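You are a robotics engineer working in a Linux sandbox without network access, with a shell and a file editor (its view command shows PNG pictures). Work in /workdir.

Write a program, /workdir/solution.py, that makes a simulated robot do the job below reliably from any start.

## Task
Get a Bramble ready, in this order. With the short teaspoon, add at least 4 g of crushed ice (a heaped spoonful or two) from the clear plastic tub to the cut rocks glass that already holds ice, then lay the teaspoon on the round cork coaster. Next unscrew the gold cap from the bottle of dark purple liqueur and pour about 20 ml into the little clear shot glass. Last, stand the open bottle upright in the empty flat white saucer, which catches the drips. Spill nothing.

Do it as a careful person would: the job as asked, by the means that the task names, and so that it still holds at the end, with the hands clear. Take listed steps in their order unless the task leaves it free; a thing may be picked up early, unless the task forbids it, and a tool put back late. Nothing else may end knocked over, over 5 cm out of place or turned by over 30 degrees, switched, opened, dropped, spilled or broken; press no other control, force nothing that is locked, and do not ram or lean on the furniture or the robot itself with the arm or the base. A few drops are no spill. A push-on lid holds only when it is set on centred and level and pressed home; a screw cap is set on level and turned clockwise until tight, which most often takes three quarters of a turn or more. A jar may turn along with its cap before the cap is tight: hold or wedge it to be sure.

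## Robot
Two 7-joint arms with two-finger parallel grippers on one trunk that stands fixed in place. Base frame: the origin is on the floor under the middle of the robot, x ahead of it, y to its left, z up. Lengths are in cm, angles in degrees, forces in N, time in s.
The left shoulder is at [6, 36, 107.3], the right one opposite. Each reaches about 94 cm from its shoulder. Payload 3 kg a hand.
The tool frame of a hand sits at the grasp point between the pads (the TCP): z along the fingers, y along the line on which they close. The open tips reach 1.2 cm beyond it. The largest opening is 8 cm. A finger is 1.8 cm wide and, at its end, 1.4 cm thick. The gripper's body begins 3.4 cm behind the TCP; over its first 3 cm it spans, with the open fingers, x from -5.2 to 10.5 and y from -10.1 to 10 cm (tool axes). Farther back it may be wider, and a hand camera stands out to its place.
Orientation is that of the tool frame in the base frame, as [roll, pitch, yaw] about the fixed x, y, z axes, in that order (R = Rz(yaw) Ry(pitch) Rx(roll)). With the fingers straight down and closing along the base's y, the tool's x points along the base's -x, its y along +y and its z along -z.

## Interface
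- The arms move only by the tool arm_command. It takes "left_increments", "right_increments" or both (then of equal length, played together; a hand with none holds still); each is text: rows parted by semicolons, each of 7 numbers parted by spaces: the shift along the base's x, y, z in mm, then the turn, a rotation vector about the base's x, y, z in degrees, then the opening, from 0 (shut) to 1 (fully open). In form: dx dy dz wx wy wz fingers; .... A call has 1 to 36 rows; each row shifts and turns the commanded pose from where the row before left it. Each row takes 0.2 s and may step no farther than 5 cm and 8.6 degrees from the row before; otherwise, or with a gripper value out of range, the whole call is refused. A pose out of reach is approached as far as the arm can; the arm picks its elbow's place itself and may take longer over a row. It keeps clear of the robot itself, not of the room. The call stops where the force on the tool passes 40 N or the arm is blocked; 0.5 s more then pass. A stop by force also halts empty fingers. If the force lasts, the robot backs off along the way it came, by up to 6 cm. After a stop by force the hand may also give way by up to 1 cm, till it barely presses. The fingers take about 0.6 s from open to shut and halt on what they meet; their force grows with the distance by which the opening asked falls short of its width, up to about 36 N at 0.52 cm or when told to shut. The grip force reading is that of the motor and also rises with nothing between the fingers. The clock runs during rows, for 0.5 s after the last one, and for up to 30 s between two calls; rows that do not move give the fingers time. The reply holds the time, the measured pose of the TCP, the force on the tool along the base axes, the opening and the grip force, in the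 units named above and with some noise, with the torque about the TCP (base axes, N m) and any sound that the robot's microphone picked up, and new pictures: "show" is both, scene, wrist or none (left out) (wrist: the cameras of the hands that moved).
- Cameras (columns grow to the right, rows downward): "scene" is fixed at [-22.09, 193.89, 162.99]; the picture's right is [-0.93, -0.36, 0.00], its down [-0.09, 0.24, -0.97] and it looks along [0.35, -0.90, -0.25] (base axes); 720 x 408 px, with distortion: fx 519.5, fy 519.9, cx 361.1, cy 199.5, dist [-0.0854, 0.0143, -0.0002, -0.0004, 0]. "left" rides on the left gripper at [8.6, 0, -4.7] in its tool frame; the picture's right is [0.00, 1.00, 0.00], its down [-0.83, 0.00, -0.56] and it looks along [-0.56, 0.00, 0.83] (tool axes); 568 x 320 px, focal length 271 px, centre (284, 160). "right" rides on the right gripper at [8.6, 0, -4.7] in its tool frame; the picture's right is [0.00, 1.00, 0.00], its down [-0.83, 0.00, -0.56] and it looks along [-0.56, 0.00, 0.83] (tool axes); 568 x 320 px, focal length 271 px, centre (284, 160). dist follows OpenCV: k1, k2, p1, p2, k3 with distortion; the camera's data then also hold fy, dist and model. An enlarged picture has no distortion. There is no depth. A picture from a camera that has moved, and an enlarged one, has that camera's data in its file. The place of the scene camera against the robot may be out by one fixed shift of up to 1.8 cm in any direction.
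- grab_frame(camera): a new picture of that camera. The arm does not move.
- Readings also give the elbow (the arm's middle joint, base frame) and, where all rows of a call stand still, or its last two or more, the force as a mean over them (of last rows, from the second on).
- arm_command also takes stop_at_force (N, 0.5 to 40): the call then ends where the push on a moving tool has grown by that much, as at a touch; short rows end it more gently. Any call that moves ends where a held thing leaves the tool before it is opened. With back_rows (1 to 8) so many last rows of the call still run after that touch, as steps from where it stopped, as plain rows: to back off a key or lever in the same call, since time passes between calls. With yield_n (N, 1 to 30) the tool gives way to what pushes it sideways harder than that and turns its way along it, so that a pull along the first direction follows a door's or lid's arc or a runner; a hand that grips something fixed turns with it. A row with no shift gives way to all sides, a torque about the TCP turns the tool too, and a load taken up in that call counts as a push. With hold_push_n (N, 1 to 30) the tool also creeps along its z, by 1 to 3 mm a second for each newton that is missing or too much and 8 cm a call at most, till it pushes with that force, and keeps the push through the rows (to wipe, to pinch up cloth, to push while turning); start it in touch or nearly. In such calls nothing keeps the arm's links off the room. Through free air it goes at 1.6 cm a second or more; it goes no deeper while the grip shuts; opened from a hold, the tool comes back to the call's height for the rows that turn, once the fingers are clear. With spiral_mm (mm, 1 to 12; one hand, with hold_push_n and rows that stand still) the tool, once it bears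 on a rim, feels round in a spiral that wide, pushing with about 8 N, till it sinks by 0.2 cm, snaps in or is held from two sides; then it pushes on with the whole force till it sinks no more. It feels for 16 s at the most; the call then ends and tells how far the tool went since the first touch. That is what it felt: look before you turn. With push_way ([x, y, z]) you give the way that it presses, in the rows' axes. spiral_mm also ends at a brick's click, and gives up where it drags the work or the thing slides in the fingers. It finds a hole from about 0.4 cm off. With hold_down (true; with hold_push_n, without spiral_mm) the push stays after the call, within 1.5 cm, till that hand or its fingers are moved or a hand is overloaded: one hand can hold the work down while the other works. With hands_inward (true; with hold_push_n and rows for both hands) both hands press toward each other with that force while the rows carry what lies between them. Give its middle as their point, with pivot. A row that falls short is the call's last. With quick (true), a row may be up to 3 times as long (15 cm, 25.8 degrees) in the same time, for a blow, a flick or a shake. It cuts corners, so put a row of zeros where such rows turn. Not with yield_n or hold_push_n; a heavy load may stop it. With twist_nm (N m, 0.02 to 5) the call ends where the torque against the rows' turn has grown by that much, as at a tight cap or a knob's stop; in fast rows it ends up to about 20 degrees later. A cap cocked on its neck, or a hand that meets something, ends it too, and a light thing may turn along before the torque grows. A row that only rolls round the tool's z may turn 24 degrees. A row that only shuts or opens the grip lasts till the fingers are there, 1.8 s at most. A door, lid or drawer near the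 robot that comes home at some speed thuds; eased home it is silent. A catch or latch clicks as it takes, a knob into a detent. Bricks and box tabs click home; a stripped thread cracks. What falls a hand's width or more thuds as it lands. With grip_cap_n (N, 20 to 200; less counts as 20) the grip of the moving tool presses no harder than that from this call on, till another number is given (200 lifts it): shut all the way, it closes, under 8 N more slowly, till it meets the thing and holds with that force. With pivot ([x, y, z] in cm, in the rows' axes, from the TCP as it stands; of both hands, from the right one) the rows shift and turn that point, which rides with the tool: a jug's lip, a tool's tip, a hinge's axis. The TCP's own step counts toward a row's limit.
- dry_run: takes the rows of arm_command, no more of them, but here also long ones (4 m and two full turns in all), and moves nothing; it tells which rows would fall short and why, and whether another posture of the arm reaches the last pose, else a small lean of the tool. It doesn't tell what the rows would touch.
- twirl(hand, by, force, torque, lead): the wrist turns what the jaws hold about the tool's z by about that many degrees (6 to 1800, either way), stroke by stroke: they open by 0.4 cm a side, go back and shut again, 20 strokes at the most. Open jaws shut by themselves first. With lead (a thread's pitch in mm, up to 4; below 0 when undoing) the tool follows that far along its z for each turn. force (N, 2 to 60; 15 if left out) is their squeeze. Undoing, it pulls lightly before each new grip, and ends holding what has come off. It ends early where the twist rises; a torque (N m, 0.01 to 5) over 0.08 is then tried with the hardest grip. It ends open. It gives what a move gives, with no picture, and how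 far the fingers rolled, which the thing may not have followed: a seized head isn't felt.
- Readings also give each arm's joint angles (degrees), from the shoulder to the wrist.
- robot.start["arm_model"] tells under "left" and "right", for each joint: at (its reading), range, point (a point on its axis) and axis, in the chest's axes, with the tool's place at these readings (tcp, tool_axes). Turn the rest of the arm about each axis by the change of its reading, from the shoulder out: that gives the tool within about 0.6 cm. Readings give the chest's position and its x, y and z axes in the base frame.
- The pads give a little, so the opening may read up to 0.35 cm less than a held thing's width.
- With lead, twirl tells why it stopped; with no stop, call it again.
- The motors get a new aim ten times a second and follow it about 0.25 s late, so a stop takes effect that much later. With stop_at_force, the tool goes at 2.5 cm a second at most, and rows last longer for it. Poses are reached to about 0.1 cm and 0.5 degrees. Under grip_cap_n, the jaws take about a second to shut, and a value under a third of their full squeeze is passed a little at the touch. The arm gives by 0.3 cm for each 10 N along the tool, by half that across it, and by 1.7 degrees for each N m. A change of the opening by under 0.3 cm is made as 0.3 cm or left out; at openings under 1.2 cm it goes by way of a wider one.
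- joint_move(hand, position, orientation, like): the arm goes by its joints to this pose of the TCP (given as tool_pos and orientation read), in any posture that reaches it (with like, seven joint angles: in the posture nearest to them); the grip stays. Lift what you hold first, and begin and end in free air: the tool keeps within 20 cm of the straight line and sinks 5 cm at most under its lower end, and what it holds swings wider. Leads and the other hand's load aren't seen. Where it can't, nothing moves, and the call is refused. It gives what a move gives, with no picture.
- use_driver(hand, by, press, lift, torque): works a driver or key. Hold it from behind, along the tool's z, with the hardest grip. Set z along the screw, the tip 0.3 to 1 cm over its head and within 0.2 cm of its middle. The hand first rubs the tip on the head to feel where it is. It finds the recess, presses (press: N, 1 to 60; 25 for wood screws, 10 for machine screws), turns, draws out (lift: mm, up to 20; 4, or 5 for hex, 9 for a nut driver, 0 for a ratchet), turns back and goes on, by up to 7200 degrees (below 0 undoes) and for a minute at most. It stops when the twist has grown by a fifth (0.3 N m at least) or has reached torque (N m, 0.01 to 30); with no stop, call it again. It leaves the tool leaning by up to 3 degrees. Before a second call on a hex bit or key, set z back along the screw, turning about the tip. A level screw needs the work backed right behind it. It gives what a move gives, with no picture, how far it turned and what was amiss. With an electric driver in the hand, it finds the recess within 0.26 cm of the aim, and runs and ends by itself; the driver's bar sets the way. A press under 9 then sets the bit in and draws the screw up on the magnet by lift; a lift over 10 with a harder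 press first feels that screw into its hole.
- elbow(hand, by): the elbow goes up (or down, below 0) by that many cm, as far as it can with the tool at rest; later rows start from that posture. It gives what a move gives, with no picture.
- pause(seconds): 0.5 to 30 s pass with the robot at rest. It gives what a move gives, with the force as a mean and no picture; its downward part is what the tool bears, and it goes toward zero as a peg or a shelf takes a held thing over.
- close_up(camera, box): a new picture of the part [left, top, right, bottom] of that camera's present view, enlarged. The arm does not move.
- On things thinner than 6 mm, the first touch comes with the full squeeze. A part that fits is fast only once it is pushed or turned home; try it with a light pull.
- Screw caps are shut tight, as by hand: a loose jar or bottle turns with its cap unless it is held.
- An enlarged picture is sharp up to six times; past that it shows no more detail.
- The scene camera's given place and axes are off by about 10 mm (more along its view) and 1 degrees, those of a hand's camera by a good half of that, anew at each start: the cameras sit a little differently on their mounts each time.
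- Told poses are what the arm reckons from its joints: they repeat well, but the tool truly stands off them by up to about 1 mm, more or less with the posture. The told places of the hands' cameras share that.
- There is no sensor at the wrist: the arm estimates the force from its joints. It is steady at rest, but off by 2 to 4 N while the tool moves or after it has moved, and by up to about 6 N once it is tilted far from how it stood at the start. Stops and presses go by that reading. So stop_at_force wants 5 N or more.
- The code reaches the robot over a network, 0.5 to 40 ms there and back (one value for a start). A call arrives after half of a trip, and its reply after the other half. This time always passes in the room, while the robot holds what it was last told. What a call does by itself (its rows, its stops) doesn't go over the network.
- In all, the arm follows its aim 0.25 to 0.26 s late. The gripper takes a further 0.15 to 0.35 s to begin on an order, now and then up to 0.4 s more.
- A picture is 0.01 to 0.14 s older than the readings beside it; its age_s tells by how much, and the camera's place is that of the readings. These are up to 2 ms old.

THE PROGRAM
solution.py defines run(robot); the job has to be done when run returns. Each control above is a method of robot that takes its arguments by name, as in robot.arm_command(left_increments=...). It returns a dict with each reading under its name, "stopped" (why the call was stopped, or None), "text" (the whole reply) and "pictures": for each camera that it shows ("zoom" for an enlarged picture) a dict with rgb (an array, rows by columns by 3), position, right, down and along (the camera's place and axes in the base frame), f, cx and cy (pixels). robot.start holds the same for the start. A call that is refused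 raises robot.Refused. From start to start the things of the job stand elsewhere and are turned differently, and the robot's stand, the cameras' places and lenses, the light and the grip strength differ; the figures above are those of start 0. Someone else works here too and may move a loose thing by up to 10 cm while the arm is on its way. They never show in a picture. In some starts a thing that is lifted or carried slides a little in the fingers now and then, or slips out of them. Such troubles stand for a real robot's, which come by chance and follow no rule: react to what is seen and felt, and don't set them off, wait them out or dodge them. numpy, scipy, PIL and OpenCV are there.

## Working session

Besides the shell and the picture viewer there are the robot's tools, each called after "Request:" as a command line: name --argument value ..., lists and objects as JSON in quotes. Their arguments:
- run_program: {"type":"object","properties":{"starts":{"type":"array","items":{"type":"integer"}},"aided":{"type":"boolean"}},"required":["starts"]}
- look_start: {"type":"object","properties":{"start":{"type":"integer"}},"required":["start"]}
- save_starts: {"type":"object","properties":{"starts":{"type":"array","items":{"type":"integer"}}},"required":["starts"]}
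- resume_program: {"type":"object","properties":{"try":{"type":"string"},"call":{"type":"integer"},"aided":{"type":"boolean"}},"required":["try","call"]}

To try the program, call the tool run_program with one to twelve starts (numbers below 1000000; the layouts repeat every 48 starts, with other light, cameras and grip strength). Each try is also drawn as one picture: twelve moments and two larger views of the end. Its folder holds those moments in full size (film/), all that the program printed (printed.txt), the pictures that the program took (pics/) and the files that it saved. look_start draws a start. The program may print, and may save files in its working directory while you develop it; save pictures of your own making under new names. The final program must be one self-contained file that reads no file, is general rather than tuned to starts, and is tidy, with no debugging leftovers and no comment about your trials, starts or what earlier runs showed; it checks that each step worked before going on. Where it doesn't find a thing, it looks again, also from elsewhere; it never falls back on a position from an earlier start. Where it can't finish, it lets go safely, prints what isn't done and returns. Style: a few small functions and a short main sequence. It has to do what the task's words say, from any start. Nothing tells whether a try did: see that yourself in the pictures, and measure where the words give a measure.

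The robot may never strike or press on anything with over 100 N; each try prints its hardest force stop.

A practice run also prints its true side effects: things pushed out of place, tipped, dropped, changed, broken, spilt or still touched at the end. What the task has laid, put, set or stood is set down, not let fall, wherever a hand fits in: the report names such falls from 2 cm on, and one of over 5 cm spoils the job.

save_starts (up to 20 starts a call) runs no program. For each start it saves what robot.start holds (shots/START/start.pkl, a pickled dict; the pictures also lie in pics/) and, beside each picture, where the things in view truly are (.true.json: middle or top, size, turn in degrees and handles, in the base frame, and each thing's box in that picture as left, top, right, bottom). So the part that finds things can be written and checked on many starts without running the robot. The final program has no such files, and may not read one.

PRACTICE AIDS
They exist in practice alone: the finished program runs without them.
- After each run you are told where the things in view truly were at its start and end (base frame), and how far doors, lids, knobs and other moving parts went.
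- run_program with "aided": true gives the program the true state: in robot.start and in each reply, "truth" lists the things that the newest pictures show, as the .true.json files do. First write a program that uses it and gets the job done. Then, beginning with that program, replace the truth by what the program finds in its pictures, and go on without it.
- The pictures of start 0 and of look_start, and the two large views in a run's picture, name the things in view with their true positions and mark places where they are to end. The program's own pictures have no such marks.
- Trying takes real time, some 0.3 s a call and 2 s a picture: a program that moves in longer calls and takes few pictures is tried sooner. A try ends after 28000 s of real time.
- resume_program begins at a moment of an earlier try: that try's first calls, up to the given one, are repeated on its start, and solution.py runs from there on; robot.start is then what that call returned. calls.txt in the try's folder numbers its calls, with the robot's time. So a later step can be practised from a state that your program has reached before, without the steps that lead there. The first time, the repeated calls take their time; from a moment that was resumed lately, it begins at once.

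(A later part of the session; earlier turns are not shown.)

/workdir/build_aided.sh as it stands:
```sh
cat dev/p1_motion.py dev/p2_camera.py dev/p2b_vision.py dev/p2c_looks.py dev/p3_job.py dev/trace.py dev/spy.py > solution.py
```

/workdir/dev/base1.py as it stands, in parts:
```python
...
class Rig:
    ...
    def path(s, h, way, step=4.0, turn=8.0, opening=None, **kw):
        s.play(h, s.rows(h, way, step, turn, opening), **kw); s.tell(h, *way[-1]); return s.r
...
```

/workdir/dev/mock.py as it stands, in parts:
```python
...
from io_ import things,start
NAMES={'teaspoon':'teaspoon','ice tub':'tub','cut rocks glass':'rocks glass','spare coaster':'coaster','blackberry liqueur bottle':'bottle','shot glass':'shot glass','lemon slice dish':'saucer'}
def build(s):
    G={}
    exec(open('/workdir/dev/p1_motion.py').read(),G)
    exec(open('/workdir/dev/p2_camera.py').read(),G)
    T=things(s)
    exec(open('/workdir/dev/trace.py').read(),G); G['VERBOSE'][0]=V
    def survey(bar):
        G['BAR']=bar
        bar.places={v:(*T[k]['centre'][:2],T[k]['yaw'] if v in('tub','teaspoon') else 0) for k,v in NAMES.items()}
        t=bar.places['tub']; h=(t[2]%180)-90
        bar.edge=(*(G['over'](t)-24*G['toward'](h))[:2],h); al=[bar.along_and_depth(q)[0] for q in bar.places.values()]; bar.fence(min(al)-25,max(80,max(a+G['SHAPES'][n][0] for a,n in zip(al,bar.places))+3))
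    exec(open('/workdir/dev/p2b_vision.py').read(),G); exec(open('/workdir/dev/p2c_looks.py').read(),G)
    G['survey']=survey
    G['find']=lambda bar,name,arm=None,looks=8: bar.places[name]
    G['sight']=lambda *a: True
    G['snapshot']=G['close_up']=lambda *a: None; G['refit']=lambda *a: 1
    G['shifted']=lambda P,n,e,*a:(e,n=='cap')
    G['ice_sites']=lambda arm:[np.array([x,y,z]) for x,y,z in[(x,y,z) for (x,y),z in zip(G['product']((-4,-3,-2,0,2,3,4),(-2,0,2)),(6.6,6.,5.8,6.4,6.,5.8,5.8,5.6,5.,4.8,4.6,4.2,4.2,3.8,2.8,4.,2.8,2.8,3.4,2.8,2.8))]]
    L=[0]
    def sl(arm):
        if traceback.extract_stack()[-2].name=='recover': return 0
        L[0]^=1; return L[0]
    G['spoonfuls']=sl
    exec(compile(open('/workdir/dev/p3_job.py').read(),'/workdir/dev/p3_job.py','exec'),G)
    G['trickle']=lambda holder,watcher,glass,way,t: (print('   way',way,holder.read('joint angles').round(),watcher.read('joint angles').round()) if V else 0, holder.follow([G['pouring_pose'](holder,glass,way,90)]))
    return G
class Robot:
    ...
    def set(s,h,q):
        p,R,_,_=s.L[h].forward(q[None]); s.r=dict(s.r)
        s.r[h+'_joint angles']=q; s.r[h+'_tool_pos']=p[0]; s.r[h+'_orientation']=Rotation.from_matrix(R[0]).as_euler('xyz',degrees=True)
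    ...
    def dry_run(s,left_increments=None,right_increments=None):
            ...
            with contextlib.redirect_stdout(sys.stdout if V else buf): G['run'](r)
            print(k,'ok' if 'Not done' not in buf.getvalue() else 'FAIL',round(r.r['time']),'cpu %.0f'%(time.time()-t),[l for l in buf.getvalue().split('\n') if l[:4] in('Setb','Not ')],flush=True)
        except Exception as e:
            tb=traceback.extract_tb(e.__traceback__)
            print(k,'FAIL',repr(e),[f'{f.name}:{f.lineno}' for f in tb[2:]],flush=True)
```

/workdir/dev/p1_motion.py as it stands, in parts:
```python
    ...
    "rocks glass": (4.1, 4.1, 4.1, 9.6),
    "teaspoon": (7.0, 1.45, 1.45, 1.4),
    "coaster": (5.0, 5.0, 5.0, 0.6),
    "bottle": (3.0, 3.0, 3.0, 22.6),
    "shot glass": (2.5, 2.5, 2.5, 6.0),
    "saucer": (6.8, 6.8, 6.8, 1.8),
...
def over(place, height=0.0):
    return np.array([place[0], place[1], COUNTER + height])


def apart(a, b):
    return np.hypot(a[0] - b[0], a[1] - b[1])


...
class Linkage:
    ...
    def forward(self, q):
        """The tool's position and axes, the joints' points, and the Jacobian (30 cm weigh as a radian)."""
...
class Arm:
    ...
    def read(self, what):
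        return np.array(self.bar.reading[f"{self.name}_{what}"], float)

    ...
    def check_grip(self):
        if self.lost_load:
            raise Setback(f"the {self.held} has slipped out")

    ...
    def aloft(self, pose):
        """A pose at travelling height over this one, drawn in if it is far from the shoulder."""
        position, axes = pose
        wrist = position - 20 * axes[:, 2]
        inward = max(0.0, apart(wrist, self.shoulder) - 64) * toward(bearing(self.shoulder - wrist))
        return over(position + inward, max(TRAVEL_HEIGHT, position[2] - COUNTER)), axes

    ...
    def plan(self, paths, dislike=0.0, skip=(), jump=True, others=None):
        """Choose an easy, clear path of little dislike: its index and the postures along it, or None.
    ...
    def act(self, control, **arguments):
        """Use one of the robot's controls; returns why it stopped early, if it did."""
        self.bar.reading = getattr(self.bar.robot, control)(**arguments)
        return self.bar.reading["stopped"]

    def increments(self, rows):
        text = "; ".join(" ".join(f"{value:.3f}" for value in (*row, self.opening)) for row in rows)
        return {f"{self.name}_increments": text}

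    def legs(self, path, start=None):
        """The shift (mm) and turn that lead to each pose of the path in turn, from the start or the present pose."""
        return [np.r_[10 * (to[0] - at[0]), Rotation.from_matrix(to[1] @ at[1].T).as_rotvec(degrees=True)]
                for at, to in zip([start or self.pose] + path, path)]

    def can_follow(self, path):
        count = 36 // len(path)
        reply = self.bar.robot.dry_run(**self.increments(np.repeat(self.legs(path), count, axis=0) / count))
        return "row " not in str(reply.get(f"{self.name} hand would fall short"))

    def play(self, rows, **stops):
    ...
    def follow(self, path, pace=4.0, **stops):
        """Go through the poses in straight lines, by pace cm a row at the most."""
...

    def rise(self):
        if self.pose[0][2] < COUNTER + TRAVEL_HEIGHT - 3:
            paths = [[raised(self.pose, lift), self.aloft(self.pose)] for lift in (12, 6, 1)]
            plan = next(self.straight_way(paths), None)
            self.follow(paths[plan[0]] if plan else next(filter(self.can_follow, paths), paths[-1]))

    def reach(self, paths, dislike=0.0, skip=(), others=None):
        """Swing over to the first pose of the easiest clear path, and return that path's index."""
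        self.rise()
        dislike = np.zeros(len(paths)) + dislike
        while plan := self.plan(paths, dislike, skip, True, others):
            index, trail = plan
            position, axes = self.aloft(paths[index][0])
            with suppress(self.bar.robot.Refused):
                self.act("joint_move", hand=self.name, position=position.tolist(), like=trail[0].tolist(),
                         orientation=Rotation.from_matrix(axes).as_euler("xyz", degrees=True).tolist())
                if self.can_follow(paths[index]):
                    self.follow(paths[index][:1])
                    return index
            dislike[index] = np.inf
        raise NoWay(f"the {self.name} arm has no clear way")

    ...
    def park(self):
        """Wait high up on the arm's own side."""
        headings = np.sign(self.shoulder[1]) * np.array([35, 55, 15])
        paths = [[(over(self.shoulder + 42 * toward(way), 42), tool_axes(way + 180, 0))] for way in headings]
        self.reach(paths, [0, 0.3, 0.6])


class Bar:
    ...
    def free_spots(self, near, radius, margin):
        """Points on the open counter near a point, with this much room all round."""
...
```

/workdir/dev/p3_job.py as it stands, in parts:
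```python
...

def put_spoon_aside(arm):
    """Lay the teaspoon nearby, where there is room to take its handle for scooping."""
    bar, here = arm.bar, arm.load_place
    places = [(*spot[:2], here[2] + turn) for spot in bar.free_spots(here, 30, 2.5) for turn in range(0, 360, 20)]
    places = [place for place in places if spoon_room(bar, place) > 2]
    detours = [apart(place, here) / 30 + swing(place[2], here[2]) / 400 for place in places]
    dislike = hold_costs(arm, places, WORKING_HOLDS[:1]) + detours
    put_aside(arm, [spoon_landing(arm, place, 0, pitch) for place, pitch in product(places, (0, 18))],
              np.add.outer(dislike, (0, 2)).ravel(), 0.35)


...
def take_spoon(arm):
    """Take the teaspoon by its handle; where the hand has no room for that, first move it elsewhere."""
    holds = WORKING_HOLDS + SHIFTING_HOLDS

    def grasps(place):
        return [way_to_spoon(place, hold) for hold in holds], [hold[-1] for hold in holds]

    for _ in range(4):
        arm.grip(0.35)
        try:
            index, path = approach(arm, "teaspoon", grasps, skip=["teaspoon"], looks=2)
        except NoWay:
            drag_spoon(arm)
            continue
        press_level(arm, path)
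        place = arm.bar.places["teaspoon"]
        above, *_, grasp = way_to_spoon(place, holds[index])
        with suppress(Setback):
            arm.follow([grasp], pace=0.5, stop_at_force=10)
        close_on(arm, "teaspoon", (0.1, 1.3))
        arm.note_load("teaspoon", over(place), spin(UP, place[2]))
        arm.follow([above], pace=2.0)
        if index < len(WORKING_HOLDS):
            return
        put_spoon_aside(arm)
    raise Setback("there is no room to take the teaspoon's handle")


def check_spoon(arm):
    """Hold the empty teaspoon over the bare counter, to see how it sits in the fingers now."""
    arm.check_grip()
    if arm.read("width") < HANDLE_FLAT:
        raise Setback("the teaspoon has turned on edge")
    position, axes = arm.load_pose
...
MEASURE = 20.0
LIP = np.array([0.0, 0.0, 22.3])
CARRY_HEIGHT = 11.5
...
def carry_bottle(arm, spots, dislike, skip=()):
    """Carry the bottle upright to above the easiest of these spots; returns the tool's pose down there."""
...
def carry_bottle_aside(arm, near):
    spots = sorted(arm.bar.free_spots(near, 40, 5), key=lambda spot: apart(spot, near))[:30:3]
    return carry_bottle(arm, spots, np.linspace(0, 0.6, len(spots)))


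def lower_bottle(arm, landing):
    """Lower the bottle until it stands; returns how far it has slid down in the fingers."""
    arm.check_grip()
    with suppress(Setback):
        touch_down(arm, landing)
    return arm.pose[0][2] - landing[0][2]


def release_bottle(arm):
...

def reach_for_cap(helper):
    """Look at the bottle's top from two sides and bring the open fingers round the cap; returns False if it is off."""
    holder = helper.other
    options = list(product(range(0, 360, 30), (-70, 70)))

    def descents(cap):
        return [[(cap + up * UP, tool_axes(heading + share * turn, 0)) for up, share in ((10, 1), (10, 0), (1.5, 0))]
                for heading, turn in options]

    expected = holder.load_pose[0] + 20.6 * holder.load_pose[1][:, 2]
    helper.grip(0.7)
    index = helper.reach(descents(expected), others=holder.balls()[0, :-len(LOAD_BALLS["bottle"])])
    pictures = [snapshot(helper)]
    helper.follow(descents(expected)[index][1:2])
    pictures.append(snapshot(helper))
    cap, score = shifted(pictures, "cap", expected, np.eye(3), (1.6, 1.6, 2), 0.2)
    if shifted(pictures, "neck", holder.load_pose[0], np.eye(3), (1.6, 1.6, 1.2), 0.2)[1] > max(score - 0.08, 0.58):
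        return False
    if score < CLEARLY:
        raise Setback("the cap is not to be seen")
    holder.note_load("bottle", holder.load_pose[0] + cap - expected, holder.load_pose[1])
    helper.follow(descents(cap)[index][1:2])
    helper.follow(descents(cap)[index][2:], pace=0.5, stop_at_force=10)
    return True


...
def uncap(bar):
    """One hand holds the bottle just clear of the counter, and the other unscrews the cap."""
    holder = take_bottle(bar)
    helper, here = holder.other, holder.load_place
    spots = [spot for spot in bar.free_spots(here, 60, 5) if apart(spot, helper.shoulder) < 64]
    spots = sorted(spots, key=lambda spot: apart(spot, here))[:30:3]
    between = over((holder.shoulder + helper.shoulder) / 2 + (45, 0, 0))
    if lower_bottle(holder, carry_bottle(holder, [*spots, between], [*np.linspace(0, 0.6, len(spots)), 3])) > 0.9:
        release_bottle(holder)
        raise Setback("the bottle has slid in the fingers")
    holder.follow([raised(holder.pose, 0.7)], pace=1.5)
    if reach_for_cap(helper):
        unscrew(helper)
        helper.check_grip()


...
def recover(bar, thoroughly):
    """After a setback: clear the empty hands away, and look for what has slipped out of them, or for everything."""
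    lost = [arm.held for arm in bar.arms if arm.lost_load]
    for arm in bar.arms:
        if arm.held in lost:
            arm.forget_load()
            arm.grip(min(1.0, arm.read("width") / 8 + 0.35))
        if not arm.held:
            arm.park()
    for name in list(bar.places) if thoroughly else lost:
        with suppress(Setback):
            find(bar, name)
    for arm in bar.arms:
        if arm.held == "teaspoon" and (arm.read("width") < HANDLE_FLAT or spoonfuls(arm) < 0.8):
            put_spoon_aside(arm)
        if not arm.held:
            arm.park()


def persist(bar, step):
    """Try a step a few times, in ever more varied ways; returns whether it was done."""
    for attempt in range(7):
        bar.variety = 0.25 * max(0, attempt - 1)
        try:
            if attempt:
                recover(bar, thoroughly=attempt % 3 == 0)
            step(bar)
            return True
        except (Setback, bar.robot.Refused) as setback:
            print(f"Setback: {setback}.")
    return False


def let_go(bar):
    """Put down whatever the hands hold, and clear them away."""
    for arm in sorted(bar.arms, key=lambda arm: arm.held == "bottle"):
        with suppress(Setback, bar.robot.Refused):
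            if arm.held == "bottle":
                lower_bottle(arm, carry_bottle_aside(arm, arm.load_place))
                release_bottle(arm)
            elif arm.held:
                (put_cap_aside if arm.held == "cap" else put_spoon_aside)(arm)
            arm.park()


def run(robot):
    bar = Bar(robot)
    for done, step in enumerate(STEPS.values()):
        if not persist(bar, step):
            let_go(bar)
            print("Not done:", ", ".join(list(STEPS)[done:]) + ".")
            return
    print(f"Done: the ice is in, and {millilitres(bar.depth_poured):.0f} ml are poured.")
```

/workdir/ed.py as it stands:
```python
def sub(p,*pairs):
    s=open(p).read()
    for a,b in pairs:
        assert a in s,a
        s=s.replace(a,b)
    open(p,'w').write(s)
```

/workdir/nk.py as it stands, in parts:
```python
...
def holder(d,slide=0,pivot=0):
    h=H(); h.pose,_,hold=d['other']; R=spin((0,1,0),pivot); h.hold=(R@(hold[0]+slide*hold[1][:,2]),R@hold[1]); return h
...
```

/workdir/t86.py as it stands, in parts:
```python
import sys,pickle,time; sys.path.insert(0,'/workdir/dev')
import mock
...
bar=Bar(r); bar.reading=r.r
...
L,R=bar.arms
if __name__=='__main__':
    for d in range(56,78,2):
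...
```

```bash
cd /workdir && python3 - <<'E'
from ed import sub
sub('dev/p1_motion.py',
('''    def rise(self):
        if self''','''    def rise(self):
        """Lift the tool toward travelling height, as far as it goes."""
        if self'''),
('''            self.follow(paths[plan[0]] if plan else next(filter(self.can_follow, paths), paths[-1]))
''','''            with suppress(Setback):
                self.follow(paths[plan[0]] if plan else next(filter(self.can_follow, paths), paths[-1]))
            self.check_grip()

    def swing_over(self, pose, posture):
        """Go by the joints to a pose aloft, in stages if it is too wide a swing; returns whether the arm got there."""
        for count in (1, 3):
            stages = np.linspace(self.read("joint angles"), posture, count + 1)[1:]
            poses = [*zip(*self.linkage.forward(stages)[:2])][:-1] + [pose]
            with suppress(self.bar.robot.Refused):
                for stage, (position, axes) in zip(stages, map(self.aloft, poses)):
                    self.act("joint_move", hand=self.name, position=position.tolist(), like=stage.tolist(),
                             orientation=Rotation.from_matrix(axes).as_euler("xyz", degrees=True).tolist())
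                return True
        return False
'''),
('''            position, axes = self.aloft(paths[index][0])
            with suppress(self.bar.robot.Refused):
                self.act("joint_move", hand=self.name, position=position.tolist(), like=trail[0].tolist(),
                         orientation=Rotation.from_matrix(axes).as_euler("xyz", degrees=True).tolist())
                if self.can_follow(paths[index]):
                    self.follow(paths[index][:1])
                    return index
''','''            if self.swing_over(paths[index][0], trail[0]) and self.can_follow(paths[index]):
                self.follow(paths[index][:1])
                return index
'''),
('''        reply = self.bar.robot.dry_run(**self.increments(np.repeat(self.legs(path), count, axis=0) / count))
        return "row " not in str(reply.get(f"{self.name} hand would fall short"))
''','''        with suppress(self.bar.robot.Refused):
            reply = self.bar.robot.dry_run(**self.increments(np.repeat(self.legs(path), count, axis=0) / count))
            return "row " not in str(reply.get(f"{self.name} hand would fall short"))
        return False
'''),
)
sub('dev/p3_job.py',
('''    spots = [spot for spot in bar.free_spots(here, 60, 5) if apart(spot, helper.shoulder) < 64]
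    spots = sorted(spots, key=lambda spot: apart(spot, here))[:30:3]
    between = over((holder.shoulder + helper.shoulder) / 2 + (45, 0, 0))
    if lower_bottle(holder, carry_bottle(holder, [*spots, between], [*np.linspace(0, 0.6, len(spots)), 3])) > 0.9:
''','''    spots = [spot for spot in bar.free_spots(here, 60, 5) if apart(spot, helper.shoulder) < 69]
    spots = spots[::len(spots) // 25 + 1]
    dislike = [apart(spot, here) / 40 + max(0, apart(spot, helper.shoulder) - 63) / 5 for spot in spots]
    if lower_bottle(holder, carry_bottle(holder, [*spots, BEFORE_ROBOT], [*dislike, 5])) > 0.9:
'''),
('''LIP = np.array''','''BEFORE_ROBOT = over((51, 0))
LIP = np.array'''),
('''def reach_for_cap(helper):''','''def put_bottle_aside(arm, near):
    lower_bottle(arm, carry_bottle_aside(arm, near))
    release_bottle(arm)


def reach_for_cap(helper):'''),
('''    spots = sorted(arm.bar.free_spots(near, 40, 5), key=lambda spot: apart(spot, near))[:30:3]
    return carry_bottle(arm, spots, np.linspace(0, 0.6, len(spots)))
''','''    spots = sorted(arm.bar.free_spots(near, 40, 5), key=lambda spot: apart(spot, near))[:75:3]
    return carry_bottle(arm, spots, np.linspace(0, 1.5, len(spots)))
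'''),
('''                lower_bottle(arm, carry_bottle_aside(arm, arm.load_place))
                release_bottle(arm)
''','''                put_bottle_aside(arm, arm.load_place)
'''),
('''            put_spoon_aside(arm)
        if not arm.held:
            arm.park()


def persist''','''            put_spoon_aside(arm)
        if arm.held == "bottle" and thoroughly:
            put_bottle_aside(arm, BEFORE_ROBOT)
        if not arm.held:
            arm.park()


def persist'''),
('''    """After a setback: clear the empty hands away, and look for what has slipped out of them, or for everything."""''',
'''    """After a setback: clear the empty hands away, look for what has slipped out, and start afresh with an empty spoon.

    If thoroughly, look for everything, and start afresh with the bottle too.
    """'''),
("for attempt in range(7):","for attempt in range(9):"),
)
E
cat > dev/fuzz.py <<'E'
"""python3 dev/fuzz.py [-v] seeds... : mixed layouts in the mock"""
import sys,io,contextlib,copy; sys.path.insert(0,'/workdir/dev')
import mock, io_
from mock import *
REAL=io_.things; N=44
def frame(T):
    t=T['ice tub']; h=(t['yaw']%180)-90; c,s=np.cos(np.radians(h)),np.sin(np.radians(h)); return np.array(t['centre'][:2]),np.array([[c,-s],[s,c]]),h
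RAD={'teaspoon':None,'ice tub':None,'cut rocks glass':4.1,'spare coaster':5,'blackberry liqueur bottle':3,'shot glass':2.5,'lemon slice dish':6.8}
def discs(n,t):
    c=np.array(t['centre'][:2]); d=np.array([np.cos(np.radians(t['yaw'])),np.sin(np.radians(t['yaw']))])
    if n=='teaspoon': return [(c+a*d,1.4) for a in(-6,-3,0,3,5.5)]
    if n=='ice tub': return [(c+a*d,6.6) for a in(-3,0,3)]
    return [(c,RAD[n])]
def layout(seed):
    r=np.random.default_rng(seed); base=int(r.integers(N)); B=REAL(base); o,A,h=frame(B)
    while True:
        T={'ice tub':copy.deepcopy(B['ice tub'])}
        for n in RAD:
            if n=='ice tub': continue
            S=REAL(int(r.integers(N))); o2,A2,h2=frame(S)
            T[n]=dict(centre=[*(o+A@(A2.T@(np.array(S[n]['centre'][:2])-o2))+r.normal(0,.7,2)),90],yaw=r.uniform(-180,180))
        names=list(T)
        if all(np.linalg.norm(c-e)>a+b+1.5 for i,n in enumerate(names) for m in names[:i] for c,a in discs(n,T[n]) for e,b in discs(m,T[m])) and all((A.T@(c-o))[0]-a>-22.5 for n in T for c,a in discs(n,T[n])): return base,T
if __name__=='__main__':
  for seed in [int(a) for a in sys.argv[1:] if a!='-v']:
    base,T=layout(seed); mock.things=lambda s:T
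    G=build(base); r=Robot(base,G); t=time.time(); buf=io.StringIO()
    if V: print(base,{n[:8]:(np.round(T[n]['centre'][:2]).tolist(),round(T[n]['yaw'])) for n in T})
    try:
        with contextlib.redirect_stdout(sys.stdout if V else buf): G['run'](r)
        L=[l.replace('Setback: the ','')[:40] for l in buf.getvalue().split('\n') if l[:4] in('Setb','Not ')]
        print(seed,base,'ok' if 'Not done' not in buf.getvalue() else 'FAIL',round(r.r['time']),'cpu %.0f'%(time.time()-t),len(L),sorted(set(L)),flush=True)
    except Exception as e:
        print(seed,base,'FAIL',repr(e),[f'{f.name}:{f.lineno}' for f in traceback.extract_tb(e.__traceback__)[2:]],flush=True)
E
cat dev/io_.py | head -30
cat > t87.py <<'E'
from t86 import *
G['VERBOSE'][0]=True
print(persist(bar,uncap),persist(bar,put_cap_away),persist(bar,pour),persist(bar,stand_bottle))
E
OMP_NUM_THREADS=1 python3 t87.py | cut -c1-180; python3 dev/fuzz.py 1
```

```text
import json,cv2,numpy as np,glob,pickle
def load(path):
    d=json.load(open(path[:-4]+'.json')); p={k:(np.array(v) if isinstance(v,list) else v) for k,v in d.items()}
    p['rgb']=cv2.imread(path)[:,:,::-1].copy(); return p
def project(pic, P):
    d = np.asarray(P, float) - pic['position']
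    z = d @ pic['along']
    return np.stack([pic['cx'] + pic['f']*(d@pic['right'])/z, pic['cy'] + pic['f']*(d@pic['down'])/z], -1)
def things(s):
    th={}
    for c in ['scene','left','right']:
        for t in json.load(open(f'/workdir/shots/{s}/pics/000_{c}.true.json'))['things']: th[t['name']]=t
    return th
def start(s): return pickle.load(open(f'/workdir/shots/{s}/start.pkl','rb'))
  plan carry_bottle right 1448/1938 end [58.8 -1.4 99.8] q [  4.  28.  12. 113.  89.  81.  40.] ease [ 1.7  3.9 56.3 50.3  5.2] cpu 1.7
  plan reach_for_cap left 7/24 end [ 58.8  -1.  112. ] q [ 25.  16.  12.  90.  -3.  74. -53.] ease [12.2 25.5  4.2 53.4  2.8] cpu 0.4
  plan put_aside left 72/380 end [48.6 19.8 91.5] q [ 18.  -0.   3. 146.   0.  35.  -0.] ease [ 3.5  5.  13.3 28.4  3.9] cpu 0.8
  plan park left 0/3 end [ 40.4  60.1 132. ] q [-24. -22.  -8. 104.  -3.  97.   3.] ease [33.9 42.7 58.1 69.7  4.4] cpu 0.0
  plan park left 0/3 end [ 40.4  60.1 132. ] q [-24. -22.  -8. 104.  -3.  97.   3.] ease [33.9 42.7 58.1 69.7  4.4] cpu 0.0
  plan plan_pour right 118/336 end [ 58.3 -17.9 101. ] q [ 22.   4.  -0. 123. -15.  52.  92.] ease [ 1.1  3.8 54.1 27.4  4.6] cpu 0.5
  plan plan_pour left 24/125 end [ 60.3   2.  102.4] q [  14.   31.    8.   86.   39.   87. -125.] ease [ 1.9  7.8  7.7 59.8  3.5] cpu 0.7
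  plan park left 0/3 end [ 40.4  60.1 132. ] q [-24. -22.  -8. 104.  -3.  97.   3.] ease [33.9 42.7 56.3 69.7  4.4] cpu 0.0
  plan pour left 0/1 end [ 60.3   2.  102.4] q [  14.   31.    8.   86.   39.   87. -125.] ease [ 1.9  7.8  9.4 59.8  3.5] cpu 0.0
  plan park left 0/3 end [ 40.4  60.1 132. ] q [-34. -21.  -1. 104.  -0.  97.   0.] ease [33.9 42.7 54.5 69.7  4.4] cpu 0.0
  plan carry_bottle right 10/102 end [ 53.8 -35.1  99.8] q [-14.   6.  -9. 146.  95.  86.  29.] ease [ 3.2  4.4 59.8 27.5  4.8] cpu 0.1
  plan park left 0/3 end [ 40.4  60.1 132. ] q [-34. -21.  -1. 104.  -0.  97.   0.] ease [33.9 42.7 59.9 69.7  4.4] cpu 0.0
  plan park right 0/3 end [ 40.4 -60.1 132. ] q [-24. -22.  -8. 104.  -3.  97.   3.] ease [27.5 42.7 55.4 69.7  4.4] cpu 0.0
True True True True
1 20 ok 233 cpu 12 0 []
```

```bash
cd /workdir && cat > fuzz.sh <<'E'
export OMP_NUM_THREADS=1 OPENBLAS_NUM_THREADS=1
python3 dev/fuzz.py $(seq $1 2 $2) > /tmp/fa.txt & python3 dev/fuzz.py $(seq $(($1+1)) 2 $2) > /tmp/fb.txt; wait; cat /tmp/fa.txt /tmp/fb.txt | sort -n > /tmp/fz_$1.txt; wc -l < /tmp/fz_$1.txt; grep -v " 0 \[\]" /tmp/fz_$1.txt | cut -c1-260
E
bash fuzz.sh 0 139
```

```text
Still running in the background as job /tmp/bash_jobs.1000/20ae2de932e1 (pid 12133).
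```

```bash
cat /tmp/bash_jobs.1000/20ae2de932e1/stdout; cat /tmp/bash_jobs.1000/20ae2de932e1/stderr | tail
```

```text
140
54 13 ok 281 cpu 19 3 ['right arm has no clear way.']
```

```bash
cd /workdir && head -5 /tmp/fz_0.txt; bash build_aided.sh
```

```text
0 37 ok 266 cpu 16 0 []
1 20 ok 233 cpu 12 0 []
2 36 ok 235 cpu 12 0 []
3 35 ok 268 cpu 16 0 []
4 31 ok 263 cpu 16 0 []
```

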